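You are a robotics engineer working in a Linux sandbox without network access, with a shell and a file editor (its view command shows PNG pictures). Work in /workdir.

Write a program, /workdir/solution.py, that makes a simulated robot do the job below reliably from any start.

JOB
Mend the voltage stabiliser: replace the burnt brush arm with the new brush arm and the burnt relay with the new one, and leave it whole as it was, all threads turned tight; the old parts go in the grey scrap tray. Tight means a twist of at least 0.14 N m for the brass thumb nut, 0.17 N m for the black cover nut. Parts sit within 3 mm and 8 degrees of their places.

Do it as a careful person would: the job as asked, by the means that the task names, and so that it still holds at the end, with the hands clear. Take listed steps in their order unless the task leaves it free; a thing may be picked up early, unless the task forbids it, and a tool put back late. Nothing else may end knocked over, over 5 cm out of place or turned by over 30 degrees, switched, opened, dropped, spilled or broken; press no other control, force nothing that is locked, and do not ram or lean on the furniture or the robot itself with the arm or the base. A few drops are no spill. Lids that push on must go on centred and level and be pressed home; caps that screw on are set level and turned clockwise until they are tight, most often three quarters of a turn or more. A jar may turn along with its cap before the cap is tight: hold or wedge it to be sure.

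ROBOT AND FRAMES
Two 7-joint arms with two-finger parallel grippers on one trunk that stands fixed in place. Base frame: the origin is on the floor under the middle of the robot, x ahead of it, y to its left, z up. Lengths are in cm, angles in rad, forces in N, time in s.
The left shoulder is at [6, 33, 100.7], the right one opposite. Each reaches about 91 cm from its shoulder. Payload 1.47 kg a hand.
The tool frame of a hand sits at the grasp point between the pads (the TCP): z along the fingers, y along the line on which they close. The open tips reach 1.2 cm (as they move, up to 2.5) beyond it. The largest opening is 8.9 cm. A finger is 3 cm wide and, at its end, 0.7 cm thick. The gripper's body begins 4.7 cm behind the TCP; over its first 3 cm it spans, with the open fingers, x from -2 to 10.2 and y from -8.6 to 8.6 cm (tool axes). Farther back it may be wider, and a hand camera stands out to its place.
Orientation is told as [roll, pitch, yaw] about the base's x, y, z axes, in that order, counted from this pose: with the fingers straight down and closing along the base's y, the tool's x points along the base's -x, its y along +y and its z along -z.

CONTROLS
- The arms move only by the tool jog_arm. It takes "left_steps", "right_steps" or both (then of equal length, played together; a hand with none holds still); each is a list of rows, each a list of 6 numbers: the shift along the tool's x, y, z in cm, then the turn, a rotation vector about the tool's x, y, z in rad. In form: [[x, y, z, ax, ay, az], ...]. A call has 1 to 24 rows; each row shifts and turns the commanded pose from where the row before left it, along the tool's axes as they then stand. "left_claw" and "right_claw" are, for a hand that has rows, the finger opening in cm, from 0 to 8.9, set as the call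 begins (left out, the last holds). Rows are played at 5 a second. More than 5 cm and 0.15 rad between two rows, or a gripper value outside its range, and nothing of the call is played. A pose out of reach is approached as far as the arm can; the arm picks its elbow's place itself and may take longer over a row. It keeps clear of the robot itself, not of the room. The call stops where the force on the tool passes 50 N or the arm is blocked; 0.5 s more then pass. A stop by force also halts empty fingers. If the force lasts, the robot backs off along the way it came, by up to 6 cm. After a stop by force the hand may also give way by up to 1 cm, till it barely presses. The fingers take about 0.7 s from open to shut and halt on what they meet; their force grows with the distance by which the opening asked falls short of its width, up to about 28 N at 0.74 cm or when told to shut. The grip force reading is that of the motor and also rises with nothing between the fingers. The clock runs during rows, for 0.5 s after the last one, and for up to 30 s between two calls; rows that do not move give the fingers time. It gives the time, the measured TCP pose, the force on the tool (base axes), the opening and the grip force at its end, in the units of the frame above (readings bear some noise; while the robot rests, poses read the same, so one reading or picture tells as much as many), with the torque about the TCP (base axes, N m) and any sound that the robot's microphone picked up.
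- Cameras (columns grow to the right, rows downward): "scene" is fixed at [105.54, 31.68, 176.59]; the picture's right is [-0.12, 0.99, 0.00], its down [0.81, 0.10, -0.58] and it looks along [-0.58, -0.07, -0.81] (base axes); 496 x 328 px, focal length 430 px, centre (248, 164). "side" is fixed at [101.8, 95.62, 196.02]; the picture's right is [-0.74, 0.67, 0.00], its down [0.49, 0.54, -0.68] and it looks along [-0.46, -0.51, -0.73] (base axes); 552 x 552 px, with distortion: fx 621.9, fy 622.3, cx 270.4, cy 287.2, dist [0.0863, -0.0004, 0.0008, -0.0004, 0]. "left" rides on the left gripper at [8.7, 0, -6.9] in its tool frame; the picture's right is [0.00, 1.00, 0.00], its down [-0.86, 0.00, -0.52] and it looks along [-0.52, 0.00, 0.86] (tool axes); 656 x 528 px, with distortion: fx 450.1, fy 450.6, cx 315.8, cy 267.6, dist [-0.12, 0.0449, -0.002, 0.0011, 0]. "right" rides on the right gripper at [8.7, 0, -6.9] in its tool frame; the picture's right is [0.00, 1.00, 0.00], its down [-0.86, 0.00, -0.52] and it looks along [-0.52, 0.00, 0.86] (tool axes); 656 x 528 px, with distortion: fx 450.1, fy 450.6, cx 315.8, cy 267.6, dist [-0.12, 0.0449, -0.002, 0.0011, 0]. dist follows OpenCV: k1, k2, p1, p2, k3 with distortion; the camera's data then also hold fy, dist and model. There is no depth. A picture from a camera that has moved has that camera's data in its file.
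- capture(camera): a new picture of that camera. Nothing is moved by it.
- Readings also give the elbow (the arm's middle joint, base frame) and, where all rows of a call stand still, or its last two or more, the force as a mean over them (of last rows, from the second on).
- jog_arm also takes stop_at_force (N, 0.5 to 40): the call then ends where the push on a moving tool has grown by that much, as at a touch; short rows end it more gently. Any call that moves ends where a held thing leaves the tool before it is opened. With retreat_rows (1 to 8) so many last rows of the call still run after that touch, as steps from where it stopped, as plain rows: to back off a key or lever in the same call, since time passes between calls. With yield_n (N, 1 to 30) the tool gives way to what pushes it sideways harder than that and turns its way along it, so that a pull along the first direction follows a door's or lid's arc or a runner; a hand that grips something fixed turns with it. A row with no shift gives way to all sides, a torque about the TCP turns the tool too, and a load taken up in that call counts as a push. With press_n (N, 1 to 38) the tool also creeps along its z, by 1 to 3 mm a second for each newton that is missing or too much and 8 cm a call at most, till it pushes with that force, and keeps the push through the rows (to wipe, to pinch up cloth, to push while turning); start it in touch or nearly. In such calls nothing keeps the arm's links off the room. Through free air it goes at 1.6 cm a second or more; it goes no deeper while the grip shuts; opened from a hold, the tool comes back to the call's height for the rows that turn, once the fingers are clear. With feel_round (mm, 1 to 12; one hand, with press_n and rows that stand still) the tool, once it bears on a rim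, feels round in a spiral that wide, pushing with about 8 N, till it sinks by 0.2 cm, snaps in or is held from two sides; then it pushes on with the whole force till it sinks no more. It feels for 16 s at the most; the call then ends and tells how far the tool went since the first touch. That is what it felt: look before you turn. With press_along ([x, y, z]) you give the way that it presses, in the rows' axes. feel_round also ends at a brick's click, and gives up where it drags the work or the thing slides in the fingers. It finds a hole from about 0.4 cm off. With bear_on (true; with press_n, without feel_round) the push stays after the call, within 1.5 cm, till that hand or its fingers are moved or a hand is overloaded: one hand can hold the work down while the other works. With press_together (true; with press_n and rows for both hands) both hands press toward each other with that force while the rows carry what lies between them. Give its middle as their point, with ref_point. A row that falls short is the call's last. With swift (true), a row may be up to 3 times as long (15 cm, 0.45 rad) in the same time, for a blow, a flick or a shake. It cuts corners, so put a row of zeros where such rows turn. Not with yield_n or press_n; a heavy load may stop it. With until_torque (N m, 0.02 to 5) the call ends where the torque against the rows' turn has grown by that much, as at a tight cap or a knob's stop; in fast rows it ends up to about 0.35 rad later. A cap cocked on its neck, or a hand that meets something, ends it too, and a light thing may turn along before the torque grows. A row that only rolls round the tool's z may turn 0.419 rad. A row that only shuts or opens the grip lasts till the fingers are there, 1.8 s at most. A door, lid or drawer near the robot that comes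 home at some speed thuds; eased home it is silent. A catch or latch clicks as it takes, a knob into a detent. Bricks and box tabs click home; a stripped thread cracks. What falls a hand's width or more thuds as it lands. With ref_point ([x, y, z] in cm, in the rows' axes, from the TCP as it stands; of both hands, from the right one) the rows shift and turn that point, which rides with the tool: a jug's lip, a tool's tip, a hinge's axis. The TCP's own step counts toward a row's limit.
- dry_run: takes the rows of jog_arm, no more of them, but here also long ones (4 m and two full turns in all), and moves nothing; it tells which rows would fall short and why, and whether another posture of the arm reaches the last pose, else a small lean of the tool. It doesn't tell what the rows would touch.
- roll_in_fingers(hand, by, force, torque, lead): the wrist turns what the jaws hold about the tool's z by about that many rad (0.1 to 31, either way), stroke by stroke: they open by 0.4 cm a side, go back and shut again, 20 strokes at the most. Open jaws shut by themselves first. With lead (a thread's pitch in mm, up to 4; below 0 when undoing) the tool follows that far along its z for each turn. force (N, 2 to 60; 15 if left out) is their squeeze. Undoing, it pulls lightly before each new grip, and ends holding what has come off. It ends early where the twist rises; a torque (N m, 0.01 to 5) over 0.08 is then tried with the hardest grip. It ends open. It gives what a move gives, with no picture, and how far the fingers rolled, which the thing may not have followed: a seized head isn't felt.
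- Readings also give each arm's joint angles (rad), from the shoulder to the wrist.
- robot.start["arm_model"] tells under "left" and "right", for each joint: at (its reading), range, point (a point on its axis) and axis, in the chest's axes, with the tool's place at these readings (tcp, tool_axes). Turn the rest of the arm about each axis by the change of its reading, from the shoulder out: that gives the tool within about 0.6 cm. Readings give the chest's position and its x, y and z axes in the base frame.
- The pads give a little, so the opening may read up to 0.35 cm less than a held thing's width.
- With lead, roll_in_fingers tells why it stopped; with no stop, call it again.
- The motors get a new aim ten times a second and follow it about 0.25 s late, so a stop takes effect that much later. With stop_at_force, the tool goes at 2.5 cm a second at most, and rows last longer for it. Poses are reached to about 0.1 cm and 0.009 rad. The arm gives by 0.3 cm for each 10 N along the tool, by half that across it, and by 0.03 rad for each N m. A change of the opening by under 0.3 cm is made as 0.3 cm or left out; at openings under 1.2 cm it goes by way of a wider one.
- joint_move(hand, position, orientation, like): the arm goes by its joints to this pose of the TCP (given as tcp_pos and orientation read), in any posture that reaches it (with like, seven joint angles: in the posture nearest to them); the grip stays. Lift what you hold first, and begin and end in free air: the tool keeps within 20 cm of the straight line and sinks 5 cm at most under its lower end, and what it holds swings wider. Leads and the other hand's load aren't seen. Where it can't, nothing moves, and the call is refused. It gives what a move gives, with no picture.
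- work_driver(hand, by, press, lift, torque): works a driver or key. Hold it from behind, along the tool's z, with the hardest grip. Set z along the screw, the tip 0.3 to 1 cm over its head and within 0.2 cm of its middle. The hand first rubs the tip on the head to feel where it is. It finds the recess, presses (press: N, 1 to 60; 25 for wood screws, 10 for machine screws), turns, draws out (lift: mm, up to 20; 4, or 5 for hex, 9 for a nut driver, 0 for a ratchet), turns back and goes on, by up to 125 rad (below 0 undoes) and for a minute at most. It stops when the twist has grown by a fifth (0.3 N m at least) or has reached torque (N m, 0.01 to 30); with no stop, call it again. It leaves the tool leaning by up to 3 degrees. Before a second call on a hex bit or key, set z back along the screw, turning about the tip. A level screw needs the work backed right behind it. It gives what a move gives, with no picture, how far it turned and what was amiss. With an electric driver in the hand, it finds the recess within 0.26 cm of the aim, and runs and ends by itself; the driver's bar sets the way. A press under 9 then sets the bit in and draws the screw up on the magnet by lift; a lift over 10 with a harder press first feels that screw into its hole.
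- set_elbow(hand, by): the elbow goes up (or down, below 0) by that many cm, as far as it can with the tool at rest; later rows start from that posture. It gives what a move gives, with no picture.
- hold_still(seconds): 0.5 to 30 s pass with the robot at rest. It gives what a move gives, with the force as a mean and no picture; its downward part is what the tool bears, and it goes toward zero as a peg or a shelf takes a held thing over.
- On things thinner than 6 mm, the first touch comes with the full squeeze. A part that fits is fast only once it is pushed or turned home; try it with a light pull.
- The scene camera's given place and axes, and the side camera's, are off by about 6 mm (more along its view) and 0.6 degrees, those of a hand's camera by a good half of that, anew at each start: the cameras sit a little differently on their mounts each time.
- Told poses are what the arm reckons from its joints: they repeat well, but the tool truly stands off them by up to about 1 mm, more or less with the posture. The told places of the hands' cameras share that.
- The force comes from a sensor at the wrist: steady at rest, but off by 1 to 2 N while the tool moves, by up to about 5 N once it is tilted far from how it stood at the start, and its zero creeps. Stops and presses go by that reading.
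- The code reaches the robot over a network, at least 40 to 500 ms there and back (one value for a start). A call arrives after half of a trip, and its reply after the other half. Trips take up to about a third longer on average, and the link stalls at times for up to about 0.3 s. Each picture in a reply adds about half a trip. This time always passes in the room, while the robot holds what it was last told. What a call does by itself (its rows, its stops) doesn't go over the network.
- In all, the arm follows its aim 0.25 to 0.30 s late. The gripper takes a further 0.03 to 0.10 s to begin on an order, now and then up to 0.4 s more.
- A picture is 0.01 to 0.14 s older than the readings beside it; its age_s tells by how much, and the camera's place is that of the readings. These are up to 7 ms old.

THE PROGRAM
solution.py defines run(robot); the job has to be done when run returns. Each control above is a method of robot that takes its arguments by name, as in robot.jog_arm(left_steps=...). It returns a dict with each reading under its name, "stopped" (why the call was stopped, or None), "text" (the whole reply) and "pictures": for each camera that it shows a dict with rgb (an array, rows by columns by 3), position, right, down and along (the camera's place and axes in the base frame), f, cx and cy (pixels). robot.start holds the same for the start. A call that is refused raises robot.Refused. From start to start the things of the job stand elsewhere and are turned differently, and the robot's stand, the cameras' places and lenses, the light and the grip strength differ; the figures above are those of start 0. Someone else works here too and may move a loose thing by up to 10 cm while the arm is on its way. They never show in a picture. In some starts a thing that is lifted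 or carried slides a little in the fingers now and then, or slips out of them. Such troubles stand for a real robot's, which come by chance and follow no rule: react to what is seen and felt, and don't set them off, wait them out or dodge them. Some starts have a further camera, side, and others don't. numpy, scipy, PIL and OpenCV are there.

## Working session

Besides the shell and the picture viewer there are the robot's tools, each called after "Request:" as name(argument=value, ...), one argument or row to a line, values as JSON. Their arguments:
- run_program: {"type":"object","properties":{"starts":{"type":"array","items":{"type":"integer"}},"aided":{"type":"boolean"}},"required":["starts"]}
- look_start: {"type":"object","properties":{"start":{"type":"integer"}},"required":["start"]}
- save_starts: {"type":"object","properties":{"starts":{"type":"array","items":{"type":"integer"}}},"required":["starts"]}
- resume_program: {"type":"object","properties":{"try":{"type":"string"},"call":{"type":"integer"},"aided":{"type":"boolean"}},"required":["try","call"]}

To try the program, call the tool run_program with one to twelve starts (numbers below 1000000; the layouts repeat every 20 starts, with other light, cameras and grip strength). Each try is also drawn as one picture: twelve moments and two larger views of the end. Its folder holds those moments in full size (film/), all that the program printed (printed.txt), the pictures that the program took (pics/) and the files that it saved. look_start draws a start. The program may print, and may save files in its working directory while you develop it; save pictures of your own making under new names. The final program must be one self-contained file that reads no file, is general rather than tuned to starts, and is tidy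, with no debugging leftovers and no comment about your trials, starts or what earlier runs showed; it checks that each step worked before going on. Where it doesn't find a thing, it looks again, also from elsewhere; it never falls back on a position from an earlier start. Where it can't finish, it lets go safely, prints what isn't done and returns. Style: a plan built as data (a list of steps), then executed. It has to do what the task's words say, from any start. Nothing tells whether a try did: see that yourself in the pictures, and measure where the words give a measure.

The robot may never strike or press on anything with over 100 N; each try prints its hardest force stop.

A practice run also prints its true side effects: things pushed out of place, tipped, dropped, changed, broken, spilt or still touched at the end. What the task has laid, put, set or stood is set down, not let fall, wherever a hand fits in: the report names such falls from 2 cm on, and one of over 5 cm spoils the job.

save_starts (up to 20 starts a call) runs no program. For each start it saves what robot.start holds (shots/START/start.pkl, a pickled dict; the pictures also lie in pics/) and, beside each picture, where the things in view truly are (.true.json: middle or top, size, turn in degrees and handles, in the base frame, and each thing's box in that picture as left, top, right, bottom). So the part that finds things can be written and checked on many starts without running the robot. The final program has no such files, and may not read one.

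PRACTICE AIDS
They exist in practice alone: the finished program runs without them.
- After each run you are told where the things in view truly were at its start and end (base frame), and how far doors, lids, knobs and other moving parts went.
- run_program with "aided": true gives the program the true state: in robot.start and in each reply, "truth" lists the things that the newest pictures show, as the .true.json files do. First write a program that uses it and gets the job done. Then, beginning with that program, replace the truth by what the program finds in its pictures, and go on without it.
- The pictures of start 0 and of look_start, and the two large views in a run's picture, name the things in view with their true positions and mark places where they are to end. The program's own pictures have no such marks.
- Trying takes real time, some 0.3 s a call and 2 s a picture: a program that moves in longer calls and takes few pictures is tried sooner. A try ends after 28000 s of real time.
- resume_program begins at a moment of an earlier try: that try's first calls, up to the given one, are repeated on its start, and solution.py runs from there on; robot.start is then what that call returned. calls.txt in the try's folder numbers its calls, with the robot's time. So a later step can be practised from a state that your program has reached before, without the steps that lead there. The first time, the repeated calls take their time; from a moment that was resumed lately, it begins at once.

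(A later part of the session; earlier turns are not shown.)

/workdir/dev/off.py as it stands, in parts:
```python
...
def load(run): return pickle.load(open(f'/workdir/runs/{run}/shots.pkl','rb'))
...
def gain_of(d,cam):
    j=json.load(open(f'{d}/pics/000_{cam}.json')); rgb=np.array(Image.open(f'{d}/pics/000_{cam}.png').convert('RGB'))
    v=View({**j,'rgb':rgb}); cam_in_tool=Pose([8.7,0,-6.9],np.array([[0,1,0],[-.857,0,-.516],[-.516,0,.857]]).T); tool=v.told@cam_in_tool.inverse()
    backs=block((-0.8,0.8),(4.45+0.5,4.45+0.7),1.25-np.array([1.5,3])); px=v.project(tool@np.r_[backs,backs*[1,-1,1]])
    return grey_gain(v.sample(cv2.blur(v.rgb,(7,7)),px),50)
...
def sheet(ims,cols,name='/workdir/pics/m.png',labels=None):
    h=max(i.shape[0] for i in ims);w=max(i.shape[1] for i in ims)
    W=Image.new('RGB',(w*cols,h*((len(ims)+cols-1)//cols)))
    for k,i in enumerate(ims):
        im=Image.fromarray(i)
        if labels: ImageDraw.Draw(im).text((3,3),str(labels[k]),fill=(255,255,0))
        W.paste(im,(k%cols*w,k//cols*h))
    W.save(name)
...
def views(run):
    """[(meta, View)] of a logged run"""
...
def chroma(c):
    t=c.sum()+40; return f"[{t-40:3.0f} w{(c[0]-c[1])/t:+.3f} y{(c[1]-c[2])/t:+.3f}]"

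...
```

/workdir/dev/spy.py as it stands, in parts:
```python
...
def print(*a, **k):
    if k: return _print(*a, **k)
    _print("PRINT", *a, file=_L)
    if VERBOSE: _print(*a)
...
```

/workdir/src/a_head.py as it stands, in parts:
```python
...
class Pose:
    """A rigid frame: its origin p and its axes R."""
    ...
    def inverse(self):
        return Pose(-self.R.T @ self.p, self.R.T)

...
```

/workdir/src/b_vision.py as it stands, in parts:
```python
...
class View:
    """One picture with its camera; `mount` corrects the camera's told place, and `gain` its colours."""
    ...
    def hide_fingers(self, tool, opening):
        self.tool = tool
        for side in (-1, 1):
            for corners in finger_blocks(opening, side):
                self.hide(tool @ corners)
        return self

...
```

```bash
cd /workdir; cat src/e_job.py
```

```text
# ---------------------------------------------------------------- the job

BENCH_GUESS = 76.0
CARRY = 18.0  # the height over the bench at which the tool passes above everything
GOOD = 0.5  # the grade from which a fit is believed
TIGHT = 0.27  # N m


class Job:
    """What is known of the bench, and the steps that work on it."""

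    def __init__(self, robot):
        self.robot = robot
        self.left, self.right = Hand(robot, "left"), Hand(robot, "right")
        self.bench = BENCH_GUESS
        self.at = {}  # where each thing was last seen
        self.home = {}  # where the things that get pulled closer have to return to
        self.seats = dict(SEATS)
        self.held, self.grasp = None, None  # the part in the left hand, and its pose in the tool's frame
        self.grid = np.stack(np.meshgrid(np.arange(15.0, 95), np.arange(-60.0, 110), indexing="ij"), -1)
        self.bare = None  # the cells of the grid where the bench is bare

    # ---- finding things

    def sight(self, name, view, span=0.0, free=(0, 1, 5)):
        """Fits a thing in a view, at or within a span of where it was last seen."""
        shape, last = SHAPES[name], self.at[name]
        pose, grade = match(view, shape, around(last, 0.25), free)
        if grade < 0.75 and span:
            twins = [p for other, p in self.at.items() if other not in (name, self.held) and SHAPES[other] is shape]
            starts = [s for s in search(view, shape, last, span) if all(s.away(p) > 1.5 for p in twins)]
            pose, grade = max((pose, grade), match(view, shape, starts, free, shape.size / 6, 0.6), key=lambda m: m[1])
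        if grade < GOOD:
            return False
        turn = wrap(pose.yaw - last.yaw, shape.period) if shape.period else 0
        self.at[name] = pose.turned(last.yaw + turn - pose.yaw)
        return True

    def look(self):
        """A picture of the left camera, with the part in the hand left out."""
        view = self.left.view()
        return view.hide(view.tool @ self.grasp @ SHAPES[self.held].corners) if self.held else view

    def find(self, name, pose, claw=None):
        """Looks for a thing from above a pose, and then from elsewhere."""
        self.travel(pose, claw)
        if self.sight(name, self.look(), 12):
            return
        for twist in (0.0, 2.1, -2.1):
            self.travel(self.left.down_at(self.at[name].p, twist), None if self.held else 8.9, CARRY + 9)
            if self.sight(name, self.look(), 16):
                self.travel(pose.shifted(self.at[name].p - pose.p), claw)
                self.sight(name, self.look(), 2)
                return
        raise Trouble(f"the {name} is not to be seen")

    def seat(self, name):
        bearer, place = self.seats[name]
        return self.at[bearer] @ place

    def survey(self):
        """Finds the stabiliser, the trays, the new parts and the bare bench."""
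        height = BENCH_GUESS + 30
        self.right.swing(pointing_down(44, -20, height, -0.3))
        views = [self.right.view()]
        self.right.cross(self.right_rest())
        self.left.swing(pointing_down(44, 58, height, -0.3))
        views.append(self.left.view())
        for y in (30, 6):
            self.left.cross(pointing_down(48, y, height, 0.9 if y > 20 else 0.4))
            views.append(self.left.view())
        views.append(room_view(self.robot.capture(camera="scene")["pictures"]["scene"]))
        for name in ("cover", "spares tray", "scrap tray"):
            self.discover(name, views, upright(55, 10, BENCH_GUESS), 55)
        self.map_bench(views)

    def discover(self, name, views, seed, span):
        shape = SHAPES[name]
        pose, grade = max((match(view, shape, search(view, shape, seed, span), (0, 1, 2, 5), shape.size / 6, 0.9)
                           for view in views), key=lambda m: m[1])
        if grade < GOOD:
            raise Trouble(f"the {name} is not to be seen")
        self.at[name] = pose.at_height(seed.p[2])

    def map_bench(self, views):
        cells = np.dstack([self.grid, np.full(self.grid.shape[:2], self.bench)])
        wood, votes = 0.0, 0.0
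        for view in views:
            pixels = view.project(cells)
            seen = view.sees(pixels) & ((cells - view.camera.p) @ view.camera.R[:, 2] > 5)
            wood = wood + seen * view.sample(cv2.GaussianBlur(view.cue("wood"), (0, 0), 2), pixels)
            votes = votes + seen
        self.bare = cv2.medianBlur((wood > 0.4 * np.maximum(votes, 1)).astype(np.uint8), 5) > 0

    def right_rest(self):
        return pointing_down(28, -52, self.bench + 30, 1.2)

    def calibrate(self):
        """Feels for the height of the cover, and corrects the left camera's mount by views of it."""
        hand, cover = self.left, self.at["cover"]
        self.travel(hand.down_at(cover.p), 8.9, CARRY + 5)
        if not self.sight("cover", self.look(), 12, (0, 1, 2, 5)):
            raise Trouble("the cover is not to be seen")
        cover = self.at["cover"]
        spot = min((cover @ pointing_down(-s * 2.5, s * 3.6, COVER_TOP + tip_reach(0)) for s in (1, -1)), key=hand.overreach)
        spot = min(spot, spot.turned(np.pi), key=lambda p: abs(hand.twist_at(p)))
        self.travel(spot, 0)
        hand.move(spot.raised(2))
        if not hand.feel(spot.raised(-2), 3, 0.2):
            raise Trouble("the cover is not to be felt")
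        touched = hand.pose
        hand.move(touched.raised(0.6))
        free = hand.weigh()
        hand.feel(touched.raised(-0.4), 3, 0.06)
        self.bench = hand.pose.p[2] - tip_reach(0) - COVER_TOP
        for name, pose in self.at.items():
            self.at[name] = pose.at_height(self.bench)
        along, views = rot_z(hand.linkage.bearing(cover.p)), []
        for shift, twist in (((0, 0), -2.3), ((0, 0), -0.8), ((0, 0), 0.8), ((0, 0), 2.3), ((-6, 6), 1.2), ((-6, -6), -1.2)):
            self.travel(hand.down_at(cover.p + along @ [*shift, 0], twist), 8.9, CARRY + 3)
            views.append(hand.view())
        nuts = [piece for s in (1, -1) for piece in (circle(7 * s, 4 * s, 10.6, 1.17, "-red", -1), circle(7 * s, 4 * s, 10.6, 0.27, count=12))]
        edges = Samples(*SHAPES["cover"].edges.pieces, *nuts)
        pose, share, _ = fit(views, edges, self.at["cover"], reaches=(24, 16, 10, 6, 4, 3, 2), calibrate=True)
        if share < 0.6 or length(hand.mount[:3]) > 1.5:
            hand.mount[:] = 0
            raise Trouble("the camera's views of the cover do not agree")
        self.at["cover"] = pose

    def find_spares(self):
        """Finds the new parts in their tray."""
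        hand = self.left
        self.find("spares tray", hand.down_at(self.at["spares tray"].p), 8.9)
        tray, views = self.at["spares tray"], []
        for twist in (0.6, -2.0):
            self.travel(hand.down_at(tray.p, twist))
            views.append(self.look())
        self.discover("new arm", views, tray.raised(1.4), 7)
        self.discover("new relay", views, tray.raised(1.7), 7)
        if np.cos(self.at["new relay"].yaw - self.at["new arm"].yaw) < 0:
            self.at["new relay"] = self.at["new relay"].turned(np.pi)

    # ---- moving the left hand

    def travel(self, pose, claw=None, height=CARRY):
        """Rises clear of everything, and goes to above a pose."""
        hand = self.left
        if self.held == "cover":
            height = CARRY + 5.5
        clear = self.bench + min(height, CARRY + 5.5 * (self.held == "cover"))
        if hand.pose.p[2] < clear - 0.5:
            hand.move(hand.within_reach(hand.pose.at_height(clear)), pace=2.0)
        goal = hand.within_reach(pose.at_height(self.bench + height))
        if length(goal.p - hand.pose.p) > 0.3 or length(rotvec(goal.R.T @ hand.pose.R)) > 0.02:
            hand.cross(goal, claw)
        elif claw is not None and abs(claw - hand.opening) > 0.3:
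            hand.claw(claw)

    def grip_for(self, name, twist=0.0):
        """The tool's pose in a part's frame that leaves the wrist the most room."""
        hand, grip, part = self.left, GRIPS[name].pose, self.at[name]
        if SHAPES[name].period == 0:
            return part.inverse() @ hand.down_at(part @ grip.p, twist)
        if name == "burnt relay":
            return grip
        places = [part] + [self.seat(name)] * (self.seats[name][0] in self.at)
        return min(grip, grip.turned(np.pi), key=lambda g: max(abs(hand.twist_at(place @ g)) for place in places))

    def reach_for(self, name, twist=0.0):
        """Brings the open fingers down around a part."""
        hand, opening = self.left, GRIPS[name].opening
        self.find(name, self.at[name] @ self.grip_for(name, twist), 6.0)
        grip = self.grip_for(name, twist)
        hand.cross((self.at[name] @ grip).raised(2.8), opening)
        if not self.sight(name, self.look()) or hand.pose.away(self.at[name] @ grip) > 1:
            raise Trouble(f"the {name} is no longer where it was")
        goal = self.at[name] @ grip
        if hand.feel(goal, 6, 0.5):
            raise Trouble(f"the fingers met something on their way to the {name}")
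        hand.settle(goal)

    def close_on(self, name):
        hand = self.left
        hand.claw(0)
        if abs(hand.opening - GRIPS[name].width) > 0.3:
            hand.claw(GRIPS[name].opening)
            raise Trouble(f"the fingers did not close on the {name}")

    def take(self, name):
        """Grips a part, unless it is in the hand already."""
        if self.held == name:
            return
        self.reach_for(name)
        self.close_on(name)
        view = self.left.view()
        self.sight(name, view)
        self.held, self.grasp = name, view.tool.inverse() @ self.at[name]

    def in_hand(self, view):
        """Measures how the part sits in the fingers."""
        shape = SHAPES[self.held]
        free = range(6) if self.held == "cover" else (0, 1, 2, 4)
        start = view.tool @ self.grasp
        pose, grade = match(view, shape, [start], free, 0.3, 0.3, view.tool.R)
        if grade >= GOOD:
            return view.tool.inverse() @ pose
        return None

    def let_go(self):
        hand, name = self.left, self.held
        self.at[name] = hand.pose @ self.grasp
        hand.claw(GRIPS[name].opening)
        self.held = None

    def lower(self, goal):
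        """Sets the part in the hand down on what lies under it, near a pose of the tool."""
        hand = self.left
        hand.move(goal.raised(2.5), pace=2.0)
        if not hand.feel(goal.raised(0.5), 5, 0.4) and not hand.feel(goal.raised(-1.5)):
            raise Trouble(f"the {self.held} found nothing to rest on")

    # ---- the steps

    def free_spot(self, radius, height):
        """The bare place nearest to the stabiliser's left side that has room all round."""
        bare = self.bare.astype(np.uint8)
        for name, pose in self.at.items():
            if name != self.held:
                corners = (pose @ SHAPES[name].corners)[:, :2] - self.grid[0, 0]
                cv2.fillConvexPoly(bare, cv2.convexHull(corners[:, ::-1].round().astype(np.int32)), 0)
        room = cv2.distanceTransform(np.pad(bare, 1), cv2.DIST_L2, 5)[1:-1, 1:-1]
        box = self.at.get("chassis", self.at["cover"])
        spots_ = [np.r_[p, self.bench] for p in self.grid[room >= radius]]
        spots_ = [p for p in spots_ if length((p - box.p)[:2]) > 19 and length(p[:2] - self.left.linkage.shoulder[:2]) > 34
                  and self.left.overreach(pointing_down(*p).raised(height)) < -3]
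        if not spots_:
            raise Trouble("there is no free place on the bench")
        return min(spots_, key=lambda p: length(p - box.p - [0, 15, 0]))

    def unscrew(self, name):
        """Turns a nut off its stud, and keeps hold of it."""
        hand, (bearer, _) = self.left, self.seats[name]
        if name not in self.at:
            self.at[name] = self.seat(name)
        self.reach_for(name, STROKE)
        for _ in range(14):
            hand.roll(STROKE - hand.twist, then=[STILL] * 2)
            rest = hand.force[2]
            self.close_on(name)
            hand.roll(-STROKE - hand.twist, PITCH, then=[[0, 0, -0.2, 0, 0, 0]] + [STILL] * 3)
            if hand.force[2] - rest > -1.8:
                hand.jog([[0, 0, -0.3, 0, 0, 0]] + [STILL] * 3)
                if hand.force[2] - rest > -2.5:
                    self.held, self.grasp = name, (hand.pose.inverse() @ hand.pose.nudged([0, 0, GRIPS[name].pose.p[2], np.pi, 0, 0]))
                    return
                hand.jog([[0, 0, 0.3, 0, 0, 0]])
            hand.jog([[0, 0, 0.2, 0, 0, 0]])
            hand.claw(GRIPS[name].opening)
        raise Trouble(f"the {name} does not come off")

    def park(self, name):
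        """Sets a part down on a free place of the bench."""
        hand = self.left
        if name == "cover" and "chassis" not in self.at:
            self.at["chassis"] = self.at["cover"]
        self.take(name)
        shape = SHAPES[name]
        place = self.free_spot(13 if name == "cover" else 6, CARRY + 5.5)
        if name == "cover":
            goal = Pose(place, self.at[name].R).raised(-shape.corners[0, 2]) @ self.grasp.inverse()
            hand.move(hand.pose.raised(10.8), pace=0.8)
        else:
            goal = hand.down_at(place + [0, 0, self.grasp.p[2]])
        self.travel(goal)
        self.lower(goal)
        self.let_go()
        self.at[name] = upright(*self.at[name].p[:2], self.bench - shape.corners[0, 2], self.at[name].yaw)

    def inspect(self):
        """Finds which way round the open chassis stands, and where its parts sit."""
        hand, chassis = self.left, self.at["chassis"]
        self.travel(hand.down_at(chassis.p), 8.9, CARRY + 3)
        view = self.look()
        pose, grade = match(view, SHAPES["chassis"], around(chassis, 0.25) + around(chassis.turned(np.pi), 0.25))
        if grade < GOOD:
            raise Trouble("the open chassis is not to be seen")
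        self.at["chassis"] = pose
        if np.cos(pose.yaw - chassis.yaw) < 0:
            self.seats["cover"] = ("chassis", upright(0, 0, 0, np.pi))
        for name in ("brass nut", "burnt arm", "burnt relay"):
            self.at[name] = self.seat(name)
            self.sight(name, view)

    def scrap(self, name):
        """Lays a burnt part in the scrap tray."""
        hand = self.left
        self.take(name)
        hand.move(hand.pose.raised(2.5), pace=0.5)

        def over_tray():
            bearing = hand.linkage.bearing(self.at["scrap tray"].p)
            place = self.at["scrap tray"].p + rot_z(bearing) @ [0, 2.2 if name == "burnt arm" else -1.6, 0.4]
            for tilt in np.radians([0, 15, 25, 35, 45, 55, 62]):
                R = leaning(bearing, tilt) @ rot_z(np.pi)
                part = np.r_[self.grasp @ SHAPES[name].corners, block((-1.5, 1.5), (0,), (2.55,))] @ R.T
                goal = Pose(place - [*(R @ self.grasp @ SHAPES[name].corners.mean(0) if False else R @ (self.grasp @ SHAPES[name].corners.mean(0)))[:2], part[:, 2].min()], R)
                if hand.overreach(goal.raised(6)) < 0:
                    return goal
            raise Trouble("the scrap tray is out of reach")

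        self.find("scrap tray", over_tray())
        goal = over_tray()
        hand.move(goal.raised(6))
        self.lower(goal)
        self.let_go()
        hand.move(hand.pose.raised(6))

    def present(self, name, gap):
        """Brings a part to a gap above its seat; gives the tool's pose with the part seated."""
        hand, (bearer, _) = self.left, self.seats[name]
        self.take(name)
        hand.move(hand.pose.raised(1.5), pace=0.5)
        if SHAPES[name].period == 0:
            self.find(bearer, hand.down_at(self.seat(name).p, -STROKE))
            goal = hand.down_at(self.seat(name).p, -STROKE)
            goal = goal.shifted(-(goal.R @ self.grasp.p))
        else:
            self.find(bearer, self.seat(name) @ self.grasp.inverse())
            goal = self.seat(name) @ self.grasp.inverse()
        hand.move(goal.raised(gap + 1.0), pace=2.0)
        view = hand.view()
        now = self.in_hand(view)
        before = self.seat(name).p
        self.sight(bearer, view.hide(view.tool @ self.grasp @ SHAPES[name].corners))
        goal = goal.shifted(self.seat(name).p - before)
        hand.move(goal.raised(gap), pace=0.5)
        hand.settle(goal.raised(gap))
        return goal

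    def screw_on(self, name):
        hand = self.left
        goal = self.present(name, 1.6)
        hand.feel(goal, 3, 0.1)
        print(name, "touch at", hand.pose.p - goal.p, hand.weigh())
        hand.view()
        for k in range(12):
            height = hand.pose.p[2] - goal.p[2]
            if k == 0:
                stopped = hand.roll(STROKE - hand.twist, PITCH, press_n=4)
                hand.jog([[0, 0, -0.3, 0, 0, 0]] + [STILL] * 3)
                print("   pull", hand.force, hand.pose.p[2] - goal.p[2])
                hand.jog([[0, 0, 0.2, 0, 0, 0]] + [STILL] * 3)
            elif k < 5:
                stopped = hand.roll(STROKE - hand.twist, PITCH, until_torque=0.1)
            else:
                stopped = hand.roll(STROKE - hand.twist, PITCH, 0.22, until_torque=0.08)
            print("  ", k, round(hand.pose.p[2] - goal.p[2], 2), hand.force, hand.torque, round(hand.twist, 2), stopped)
            if stopped:
                break
            hand.claw(GRIPS[name].opening)
            hand.roll(-STROKE - hand.twist)
            self.close_on(name)
        for k in range(8):
            hand.jog([STILL] * 2)
            print("   tq", round(hand.twist, 3), hand.torque, hand.force)
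            if abs(hand.torque[2]) > TIGHT:
                break
            hand.roll(0.06)
        self.let_go()
        self.at[name] = self.seat(name)

    def fit_arm(self):
        hand, name = self.left, "new arm"
        goal = self.present(name, 2.6)
        hand.view()
        hand.feel(goal.raised(-0.3), 3, 0.1)
        print("arm touch at", hand.pose.p - goal.p, hand.weigh(), hand.force)
        hand.view()
        self.let_go()
        self.at[name] = self.seat(name)

    def hold_chassis(self):
        """Rests the right hand's finger tips on the front wall, beside the relay."""
        hand, chassis, poses = self.right, self.at["chassis"], []
        for bearing, worth in ((-50, 1.0), (-130, 1.0), (-35, 0.5), (-22, 0.3)):
            for tilt in np.radians([60, 68, 52]):
                R = leaning(chassis.yaw + np.radians(bearing) + np.pi, tilt, np.pi / 2 * (1 if bearing > -90 else -1))
                lowest = min((R @ [0, y, tip_reach(0)] for y in (-0.6, 0.6)), key=lambda p: p[2])
                pose = Pose(chassis @ [6.9, -5.85, WALL_TOP] - lowest, R)
                ease = min(hand.linkage.ease(pose), hand.linkage.ease(pose.raised(9)))
                poses.append((worth * min(ease, 0.6), pose))
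        ease, pose = max(poses, key=lambda p: p[0])
        self.travel(self.left.down_at(self.at["brass nut"].p))
        hand.claw(0)
        hand.swing(pose.raised(9))
        hand.move(pose.raised(1.2), pace=2.0)
        hand.settle(pose.raised(1.2), 0.08)
        rest = hand.weigh()
        if not hand.feel(pose.raised(-1), 4):
            raise Trouble("the right hand missed the chassis")
        print("hold touch", hand.pose.p - pose.p, hand.weigh() - rest)
        for _ in range(4):
            missing = 16 - (hand.weigh() - rest)
            print("   hold", hand.force, hand.pose.p - pose.p)
            if missing < 3:
                break
            hand.jog([np.r_[hand.pose.R.T @ [0, 0, -0.015 * missing], 0, 0, 0]])

    def pull_relay(self):
        hand, name = self.left, "burnt relay"
        self.reach_for(name)
        rest = hand.weigh()
        self.close_on(name)
        view = hand.view()
        self.held, self.grasp = name, view.tool.inverse() @ self.at[name]
        z = hand.pose.p[2]
        for k in range(14):
            hand.jog([[0, 0, -0.1, 0, 0, 0]] * 2 + [STILL] * 2)
            print("   pull", round(hand.pose.p[2] - z, 2), hand.force[2] - rest, self.right.weigh() if k % 3 == 2 else "")
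            if k > 5 and hand.force[2] - rest > -2:
                break
        hand.view()

    def release_chassis(self):
        hand = self.right
        self.travel(self.left.pose)
        hand.move(hand.pose.raised(9), pace=1.5)
        hand.swing(self.right_rest())

    def fit_relay(self):
        hand, name = self.left, "new relay"
        goal = self.present(name, 1.3)
        hand.view()
        rest = hand.weigh()
        hand.feel(goal.raised(-0.3), 3, 0.1)
        for k in range(12):
            print("   relay", hand.pose.p - goal.p, hand.weigh() - rest)
            if hand.force[2] - rest > 36:
                break
            hand.jog([[0, 0, 0.15, 0, 0, 0]])
        hand.view()
        self.let_go()
        self.at[name] = self.seat(name)
        hand.move(hand.pose.raised(3))
        self.sight(name, self.look(), 0, (0, 1, 2, 5))

    def fit_cover(self):
        hand, name = self.left, "cover"
        self.find("chassis", hand.down_at(self.at["chassis"].p), 8.9)
        self.take(name)
        goal = self.seat(name) @ self.grasp.inverse()
        self.travel(goal)
        now = self.in_hand(hand.view())
        hand.move(goal.raised(8.5), pace=1.0)
        hand.settle(goal.raised(8.5))
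        hand.feel(goal.raised(2), 5, 0.25)
        print("cover", hand.pose.p - goal.p, hand.weigh(), hand.force)
        hand.feel(goal.raised(-0.5), 5, 0.12)
        print("cover", hand.pose.p - goal.p, hand.weigh(), hand.force)
        self.let_go()
        self.travel(hand.pose, 8.9)
        self.sight(name, self.look())

    def withdraw(self):
        self.travel(self.left.down_at(self.left.linkage.shoulder + [35, 15, 0]), 8.9, CARRY + 10)


PLAN = [
    ("survey",),
    ("calibrate",),
    ("find_spares",),
    ("unscrew", "first cover nut"), ("park", "first cover nut"),
    ("unscrew", "second cover nut"), ("park", "second cover nut"),
    ("park", "cover"),
    ("inspect",),
    ("unscrew", "brass nut"), ("park", "brass nut"),
    ("scrap", "burnt arm"),
    ("fit_arm",),
    ("screw_on", "brass nut"),
    ("hold_chassis",), ("pull_relay",), ("release_chassis",),
    ("scrap", "burnt relay"),
    ("fit_relay",),
    ("fit_cover",),
    ("screw_on", "first cover nut"),
    ("screw_on", "second cover nut"),
    ("withdraw",),
]


def run(robot):
    job = Job(robot)
    for step, *names in PLAN:
        try:
            getattr(job, step)(*names)
        except (Trouble, robot.Refused) as trouble:
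            print("Not done:", step, *names, trouble)
            return
```

```bash
cd /workdir; cat dev/build.py dev/spy.py dev/off.py dev/g7.py; ls runs; ls runs/009_start3 | head -50
```

```text
import sys,glob,base64,argparse
a=argparse.ArgumentParser(); a.add_argument('--final',action='store_true'); a.add_argument('--ck'); a.add_argument('--first',type=int); a.add_argument('--last',type=int); a.add_argument('--extra'); a.add_argument('-v',action='store_true')
a=a.parse_args()
s=''.join(open(f).read() for f in sorted(glob.glob('/workdir/src/?_*.py')))
if not a.final:
    ck=''
    if a.ck:
        run,i=a.ck.split(':'); f=glob.glob(f'/workdir/runs/{run}*/ck{int(i):02d}_*.pkl')[0]; ck=base64.b64encode(open(f,'rb').read()).decode(); print(f)
    s+=f'\nCHECKPOINT={ck!r}\nFIRST={a.first}\nLAST={a.last}\nVERBOSE={a.v}\n'+open('/workdir/dev/spy.py').read()
    if a.extra: s+=open(a.extra).read()
compile(s,'solution.py','exec')
open('/workdir/solution.py','w').write(s)


# ================= development wrapper
import pickle as _pk, base64 as _b64, sys as _sys, types as _types, time as _time, traceback as _tb
np.set_printoptions(precision=2, suppress=True, linewidth=200)
_mod = _types.ModuleType("solmod"); _sys.modules["solmod"] = _mod
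for _c in (Pose, Linkage, Hand, Job, Samples):
    _c.__module__ = "solmod"; _c.__qualname__ = _c.__name__; setattr(_mod, _c.__name__, _c)
_L = open("log.txt", "w", buffering=1)
_S = dict(n=0, t=0, truth={}, job=None, views=[])
def _sp(p): return "None" if p is None else f"({p.p[0]:.2f},{p.p[1]:.2f},{p.p[2]:.2f} y{np.degrees(p.yaw):.1f} t{np.degrees(p.tilt):.1f})"
def _log(*a): print(*a, file=_L)
class _Spy:
    def __init__(s, robot): s.r = robot; s.start = robot.start; s.Refused = robot.Refused
    def __getattr__(s, name):
        f = getattr(s.r, name)
        def call(**kw):
            try: rep = f(**kw)
            except s.r.Refused as e:
                _log(f"  #{_S['n']} {name} REFUSED {e}"); raise
            _S["n"] += 1; _S["t"] = rep.get("time", _S["t"])
            h = kw.get("hand") or ("right" if "right_steps" in kw else "left")
            a = {k.replace(h + "_", ""): (f"{len(v)}:{np.round(np.sum(v, 0), 2).tolist()}".replace(" ", "").replace("0.0,", "0,").replace("-0,", "0,") if k.endswith("steps") else v) for k, v in kw.items() if k not in ("like", "orientation", "position", "hand")}
            out = ""
            if h + "_tcp_pos" in rep:
                g = lambda k: str(rep.get(h + "_" + k)).replace(" ", "")
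                out = f"{h[0]} p{g('tcp_pos')} F{g('mean force') if h + '_mean force' in rep else g('contact_force')} Tz{rep[h + '_wrist_torque'][2]} w{g('width')} q3,7={rep[h + '_joint angles'][2]},{rep[h + '_joint angles'][6]}"
            extra = " | ".join(l for l in rep.get("text", "").split("\n") if l and not l.startswith(("left_", "right_", "chest", "time", "left joints", "right joints"))) if name != "capture" else ""
            _log(f"  #{_S['n']} t{_S['t']} {name} {' '.join(f'{k}={v}' for k, v in a.items())} -> {out} {'STOP' if rep.get('stopped') else ''} {extra[:260]}")
            if name == "capture":
                pic = rep["pictures"][kw["camera"]]; job = _S["job"]
                hand = getattr(job, kw["camera"], None)
                _S["views"].append(dict(n=_S["n"], cam=kw["camera"], pic={k: v for k, v in pic.items() if k != "rgb"}, opening=hand and hand.opening, gain=hand and hand.gain, mount=hand and hand.mount.copy(),
                    lens=hand and (hand.lens.p, hand.lens.R), at={k: (p.p, p.R) for k, p in job.at.items()}, held=job.held, grasp=job.grasp and (job.grasp.p, job.grasp.R), truth=rep.get("truth")))
                for t in rep.get("truth") or []:
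                    if "centre" in t and t["name"].split()[-1] in ("nut", "arm", "relay", "cover", "stabiliser", "tray"):
                        key = t["name"]; val = (*t["centre"], t["yaw"], t["tilt"]); old = _S["truth"].setdefault(key, [])
                        if val not in old[-3:]: old.append(val); _log("       TRUE", key, *val)
            return rep
        return call
_match = match
def match(view, shape, starts, *a, **k):
    pose, grade = _match(view, shape, starts, *a, **k)
    name = [n for n, s in SHAPES.items() if s is shape]
    _log(f"     match {name[0] if name else '?'} n{len(starts)} {_sp(starts[0]) if starts else ''} -> {_sp(pose)} g{grade:.2f}")
    return pose, grade
_print = print
def print(*a, **k):
    if k: return _print(*a, **k)
    _print("PRINT", *a, file=_L)
    if VERBOSE: _print(*a)
def _hook(job, index, step):
    _S["job"] = job
    _log(f"STEP {index} {step} call {_S['n']} t{_S['t']} bench {job.bench:.2f} mount {np.round(job.left.mount, 4).tolist()}")
    r = job.robot
    job.robot = job.left.robot = job.right.robot = None
    open(f"ck{index:02d}_{_S['n']}.pkl", "wb").write(_pk.dumps((index, _S["n"], job)))
    job.robot = job.left.robot = job.right.robot = r
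    _pk.dump(_S["views"], open("views.pkl", "wb"))
def run(robot):
    spy = _Spy(robot); first = 0
    if CHECKPOINT:
        first, _S["n"], job = _pk.loads(_b64.b64decode(CHECKPOINT))
        job.robot = job.left.robot = job.right.robot = spy
        first = FIRST if FIRST is not None else first
    else:
        job = Job(spy)
    try:
        for index, (step, *names) in list(enumerate(PLAN))[first:LAST]:
            _hook(job, index, (step, *names))
            getattr(job, step)(*names)
        _hook(job, index + 1, "end")
        if "extra" in globals(): extra(job)
    except Exception as e:
        _log(_tb.format_exc()); _print("FAILED", step, names, repr(e)[:200])
    _pk.dump(_S["views"], open("views.pkl", "wb"))
    spy.hold_still(seconds=0.5)
    _print("calls", _S["n"], "time", _S["t"])
import pickle,time,glob,sys,json
for f in ('a_head.py','b_vision.py','c_things.py','d_hand.py'): exec(open('/workdir/src/'+f).read())
from PIL import Image,ImageDraw
np.set_printoptions(precision=3,suppress=True,linewidth=160)
def load(run): return pickle.load(open(f'/workdir/runs/{run}/shots.pkl','rb'))
import types
def gain_of(d,cam):
    j=json.load(open(f'{d}/pics/000_{cam}.json')); rgb=np.array(Image.open(f'{d}/pics/000_{cam}.png').convert('RGB'))
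    v=View({**j,'rgb':rgb}); cam_in_tool=Pose([8.7,0,-6.9],np.array([[0,1,0],[-.857,0,-.516],[-.516,0,.857]]).T); tool=v.told@cam_in_tool.inverse()
    backs=block((-0.8,0.8),(4.45+0.5,4.45+0.7),1.25-np.array([1.5,3])); px=v.project(tool@np.r_[backs,backs*[1,-1,1]])
    return grey_gain(v.sample(cv2.blur(v.rgb,(7,7)),px),50)
def mkview(s,mount=None,run='007_start0'):
    h=s['cam']; st=s['state']
    if h not in('left','right'): return room_view(s['pic'])
    v=View(s['pic'],mount,gain_of('/workdir/runs/'+run,h))
    return v.hide_fingers(Pose(st[h+'_tcp_pos'],Rotation.from_euler('xyz',st[h+'_orientation']).as_matrix()@DOWN),st[h+'_width'])
def tru(shots,name):
    for s in shots:
        for t in s['truth'] or []:
            if t['name']==name: return t
def draw(view,items,scale=1,crop=None,mask=True):
    im=np.clip(view.rgb,0,255).astype(np.uint8).copy()
    if mask: im[view.clear==0]=im[view.clear==0]//2+np.array([0,0,60],np.uint8)
    x0,y0=0,0
    if crop is not None:
        if np.isscalar(crop):
            o,p=items[0]; c=view.project(p@o.points.mean(0)); x0,y0=int(np.clip(c[0]-crop/2,0,max(0,im.shape[1]-crop))),int(np.clip(c[1]-crop/2,0,max(0,im.shape[0]-crop))); crop=(x0,y0,x0+crop,y0+crop)
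        x0,y0=crop[:2]; im=im[crop[1]:crop[3],crop[0]:crop[2]]
    im=cv2.resize(im,None,fx=scale,fy=scale,interpolation=cv2.INTER_CUBIC if scale>=1 else cv2.INTER_AREA)
    for o,p in items:
        if p is None: continue
        px=view.project(p@o.points)[o.shown(view,p)]
        for x,y in (px-[x0,y0]+0.5)*scale-0.5: cv2.circle(im,(int(round(x)),int(round(y))),1 if scale>1.5 else 0,(0,255,255),-1)
    return im
def sheet(ims,cols,name='/workdir/pics/m.png',labels=None):
    h=max(i.shape[0] for i in ims);w=max(i.shape[1] for i in ims)
    W=Image.new('RGB',(w*cols,h*((len(ims)+cols-1)//cols)))
    for k,i in enumerate(ims):
        im=Image.fromarray(i)
        if labels: ImageDraw.Draw(im).text((3,3),str(labels[k]),fill=(255,255,0))
        W.paste(im,(k%cols*w,k//cols*h))
    W.save(name)
def sp(p): return 'None' if p is None else f"({p.p[0]:.2f},{p.p[1]:.2f},{p.p[2]:.2f} y{np.degrees(p.yaw):.1f} t{np.degrees(p.tilt):.1f})"
def views(run):
    """[(meta, View)] of a logged run"""
    d=glob.glob(f'/workdir/runs/{run}')[0]; M=pickle.load(open(d+'/views.pkl','rb')); out=[]
    J=[(f,json.load(open(f))) for f in sorted(glob.glob(d+'/pics/*.json'),key=lambda f:int(f.split('/')[-1].split('_')[0])) if 'true' not in f and '/000_' not in f]
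    k=0
    for m in M:
        while not (J[k][0].endswith(m['cam']+'.json') and np.allclose(J[k][1]['position'],m['pic']['position'],atol=0.006)): k+=1
        rgb=np.array(Image.open(J[k][0][:-4]+'png').convert('RGB')); k+=1
        if m['lens']:
            v=View({**m['pic'],'rgb':rgb},m['mount'],m['gain'] if 'gain' in m else gain_of(d,m['cam'])); v.hide_fingers(v.told@Pose(*m['lens']).inverse(),m['opening'])
        else: v=room_view({**m['pic'],'rgb':rgb})
        m['at']={k_:Pose(*p) for k_,p in m['at'].items()}; m['grasp']=m['grasp'] and Pose(*m['grasp'])
        v.m=m; out.append(v)
    return out
def parts(view,marks,pose):
    px=view.project(pose@marks.points); c=view.sees(px)&marks.shown(view,pose); v=view.materials(marks.cue,px)
    return {k:(round(float(v[(marks.cue==k)&c].mean()),2) if ((marks.cue==k)&c).any() else None,int(((marks.cue==k)&c).sum())) for k in sorted(set(marks.cue))}
def chroma(c):
    t=c.sum()+40; return f"[{t-40:3.0f} w{(c[0]-c[1])/t:+.3f} y{(c[1]-c[2])/t:+.3f}]"

def fitgeom(views,make,g,pose,free=(0,1,5),reaches=(6,4,3,2,2),calibrate=False,fixed=()):
    from scipy.optimize import least_squares
    keys=[k for k in g if k not in fixed]; free=list(free); g=dict(g)
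    for reach in reaches:
        o=make(**g); tr=[trace(v,o,pose,reach) for v in views]; n=len(o.points)
        def un(x):
            gg={**g,**{k:g[k]+d for k,d in zip(keys,x)}}
            st=np.zeros(6); st[free]=x[len(keys):len(keys)+len(free)]
            return gg,pose.nudged(st)
        def res(x):
            gg,p=un(x); pts=make(**gg).points
            if len(pts)!=n: pts=o.points
            return np.concatenate([w*np.sum(nn*(v.project(p@pts[i],v.told.nudged(v.mount+(x[-6:] if calibrate else 0)))-f),1) for v,(i,f,nn,w) in zip(views,tr)]+[x*0.5])
        r=least_squares(res,np.zeros(len(keys)+len(free)+6*calibrate),loss='cauchy',f_scale=max(.4,reach/6),diff_step=None)
        g,pose=un(r.x)
        if calibrate: views[0].mount+=r.x[-6:]
    return {k:round(float(v),3) for k,v in g.items()},pose,np.median(np.abs(r.fun))
from off import *
m=pickle.load(open('m0.pkl','rb')); pp,yaw=pickle.load(open('p0.pkl','rb')); box=upright(*pp,yaw)
B=load('006_start0'); A=load('005_start0')
V=[mkview(a,m) for a in A[3:10]+[B[k] for k in(0,1,3,5,6,8,9,10,11)]]
SOL=[block((-8.2,8.2),(-6,-5.7),(0,8.8)),block((-8.2,8.2),(5.7,6),(0,8.8)),block((-5.8,0.6),(-2.8,3.6),(0,4.9))]
def ch(L,zf,pu0,pu1,pv0,pv1,pz,Ro,zo,R,zt,ri,zi):
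    P=[piece for y in ((-6,-5.7),(5.7,6)) for piece in rectangle((-8.2,8.2),y,8.8,"white",gap=0.8)]
    for e in(1,-1):
        P+=[edge((e*L,-5.7,zf),(e*L,5.7,zf),(e,0,0),'white',(-e,0,0),0.5)]
        for s in(1,-1): P+=[edge((e*L,s*5.7,1),(e*L,s*5.7,8.8),(e,0,0),'white',(-e,0,0),0.5)]
    P+=rectangle((pu0,pu1),(pv0,pv1),pz,'green',0,0.499)
    P+=[circle(-2.6,.4,zo,Ro,'brown',-1,40),circle(-2.6,.4,zt,R,'',0,40),circle(-2.6,.4,zi,ri,'-brown',-1,32)]
    return Samples(*P,solids=SOL)
g=dict(L=8.2,zf=0.9,pu0=2.1,pu1=7.9,pv0=-3.3,pv1=3.3,pz=1.3,Ro=4.0,zo=5.0,R=2.88,zt=5.02,ri=1.6,zi=5.6)
g,p,e=fitgeom(V,ch,g,box,reaches=(12,8,6,4,3,2)); print(g,e,sp(p),sp(box))
sheet([draw(V[k],[(ch(**g),p)],1.2,400,False) for k in(1,3,14)],3)
for r in ('009_start1','009_start2','009_start3'): print([np.round(v.rgb.mean((0,1))) for v in views(r)[:5]], gain_of('/workdir/runs/'+r,'left'))
002_start0
003_start0
004_start0
005_start0
006_start0
007_start0
007_start21
007_start4
007_start42
007_start68
007_start97
008_start3
009_start0
009_start1
009_start2
009_start3
calls.txt
ck00_0.pkl
ck01_12.pkl
ck02_33.pkl
ck03_39.pkl
ck04_89.pkl
ck05_95.pkl
ck06_145.pkl
ck07_151.pkl
ck08_165.pkl
ck09_168.pkl
ck10_217.pkl
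ck11_223.pkl
ck12_246.pkl
ck13_272.pkl
film
film.png
log.txt
pics
printed.txt
solution.py
views.pkl
```

```bash
cd /workdir/dev; cat > g8.py <<'E'
from off import *
for r in ('009_start0','009_start1','009_start2','009_start3'):
    V=views(r); print(r,len(V),[ (v.m['n'],v.m['cam'][0]) for v in V])
V=views('009_start3')
sheet([cv2.resize(np.clip(v.rgb/gain_of('/workdir/runs/009_start3','left'),0,255).astype(np.uint8),None,fx=.5,fy=.5,interpolation=cv2.INTER_AREA) for v in V[-16:]],4,labels=[v.m['n'] for v in V[-16:]])
E
python g8.py; cat ../start0/pics/000_scene.true.json | head -c 3000
```

```text
009_start0 23 [(2, 'r'), (6, 'l'), (9, 'l'), (11, 'l'), (12, 's'), (14, 'l'), (24, 'l'), (26, 'l'), (28, 'l'), (30, 'l'), (32, 'l'), (34, 'l'), (36, 'l'), (38, 'l'), (40, 'l'), (43, 'l'), (45, 'l'), (97, 'l'), (99, 'l'), (153, 'l'), (155, 'l'), (163, 'l'), (172, 'l')]
009_start1 5 [(2, 'r'), (6, 'l'), (9, 'l'), (11, 'l'), (12, 's')]
009_start2 5 [(2, 'r'), (6, 'l'), (9, 'l'), (11, 'l'), (12, 's')]
009_start3 42 [(2, 'r'), (6, 'l'), (9, 'l'), (11, 'l'), (12, 's'), (14, 'l'), (23, 'l'), (25, 'l'), (27, 'l'), (29, 'l'), (31, 'l'), (33, 'l'), (35, 'l'), (37, 'l'), (39, 'l'), (42, 'l'), (44, 'l'), (98, 'l'), (100, 'l'), (154, 'l'), (156, 'l'), (160, 'l'), (168, 'l'), (170, 'l'), (172, 'l'), (226, 'l'), (228, 'l'), (236, 'l'), (240, 'l'), (249, 'l'), (251, 'l'), (255, 'l'), (259, 'l'), (261, 'l'), (268, 'l'), (271, 'l'), (275, 'l'), (277, 'l'), (285, 'l'), (289, 'l'), (291, 'l'), (300, 'l')]cat: ../start0/pics/000_scene.true.json: No such file or directory
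```

View /workdir/pics/m.png

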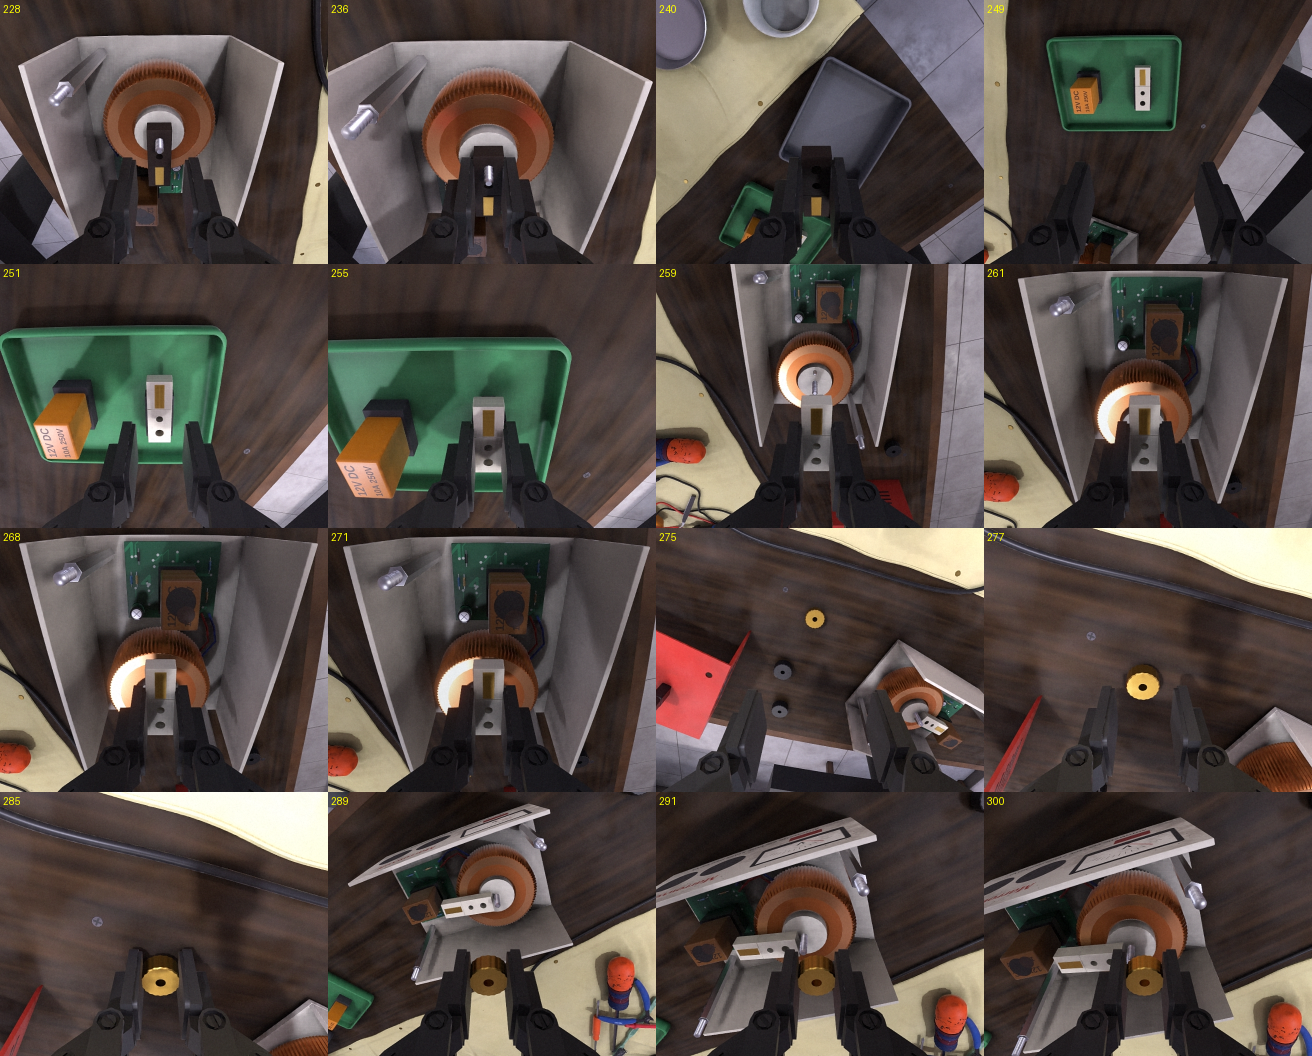

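```bash
cd /workdir/dev; ls ../shots | tr '\n' ' '; cat > g9.py <<'E'
from off import *
import os
ims=[]
cam_in_tool=Pose([8.7,0,-6.9],np.array([[0,1,0],[-.857,0,-.516],[-.516,0,.857]]).T)
for d in sorted(glob.glob('/workdir/shots/*'),key=lambda d:int(d.split('/')[-1]))[:20]:
    s=pickle.load(open(d+'/start.pkl','rb'))
    out=d.split('/')[-1]
    for cam in('left','right'):
        v=View(s['pictures'][cam]); tool=v.told@cam_in_tool.inverse()
        mask=(v.hide_fingers(tool,8.89).clear==0).astype(np.uint8); mask[:4]=0;mask[-4:]=0;mask[:,:4]=0;mask[:,-4:]=0
        mask=cv2.erode(mask,np.ones((25,25),np.uint8))>0
        out+=' '+chroma(np.median(v.rgb[mask],0))
        if cam=='left': ims.append(cv2.resize(np.clip(v.rgb*(1+0*mask[...,None]),0,255).astype(np.uint8),None,fx=.4,fy=.4,interpolation=cv2.INTER_AREA))
    v=View(s['pictures']['scene']); px=v.rgb.reshape(-1,3); grey = px[(np.ptp(px, axis=1) < 0.2 * px.max(1)) & (px.max(1) > np.median(px.max(1)))]
    print(out,'scene',chroma(np.median(grey,0)))
sheet(ims,5)
E
python g9.py
```

```text
0 1 10 11 12 13 14 15 16 17 18 19 2 3 4 5 6 7 8 9 0 [132 w+0.006 y-0.029] [181 w+0.018 y-0.014] scene [538 w+0.012 y-0.031]
1 [115 w-0.006 y-0.032] [131 w+0.006 y-0.023] scene [503 w-0.002 y-0.017]
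2 [110 w+0.020 y-0.033] [140 w+0.000 y-0.044] scene [506 w+0.016 y-0.042]
3 [ 94 w+0.022 y-0.007] [132 w+0.041 y-0.012] scene [423 w+0.026 y-0.026]
4 [123 w+0.025 y-0.012] [163 w+0.030 y-0.005] scene [593 w+0.024 y-0.027]
5 [139 w+0.017 y-0.006] [180 w+0.000 y-0.027] scene [417 w+0.000 y-0.033]
6 [123 w+0.031 y+0.012] [151 w+0.010 y-0.010] scene [461 w+0.010 y-0.036]
7 [138 w+0.006 y-0.028] [155 w+0.010 y-0.046] scene [553 w-0.003 y-0.051]
8 [127 w+0.024 y+0.000] [145 w+0.016 y-0.022] scene [482 w+0.000 y-0.038]
9 [138 w+0.011 y-0.022] [148 w+0.005 y-0.016] scene [470 w+0.010 y-0.035]
10 [171 w+0.019 y-0.009] [201 w+0.017 y-0.021] scene [529 w+0.021 y-0.028]
11 [107 w+0.014 y+0.000] [108 w+0.034 y-0.007] scene [491 w+0.013 y-0.030]
12 [132 w-0.012 y-0.029] [124 w+0.012 y-0.030] scene [514 w+0.009 y-0.020]
13 [146 w+0.022 y-0.005] [129 w+0.018 y-0.018] scene [515 w+0.013 y-0.023]
14 [116 w+0.019 y-0.032] [135 w+0.023 y-0.029] scene [516 w+0.002 y+0.007]
15 [100 w-0.007 y-0.036] [111 w+0.020 y-0.020] scene [462 w+0.002 y-0.046]
16 [121 w+0.019 y-0.006] [129 w+0.030 y-0.024] scene [493 w+0.017 y-0.024]
17 [109 w+0.047 y+0.000] [169 w+0.010 y-0.024] scene [530 w+0.014 y-0.032]
18 [ 93 w+0.008 y-0.015] [128 w+0.012 y-0.036] scene [443 w+0.002 y+0.004]
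19 [154 w+0.005 y-0.015] [181 w+0.000 y-0.018] scene [516 w+0.005 y-0.027]
```

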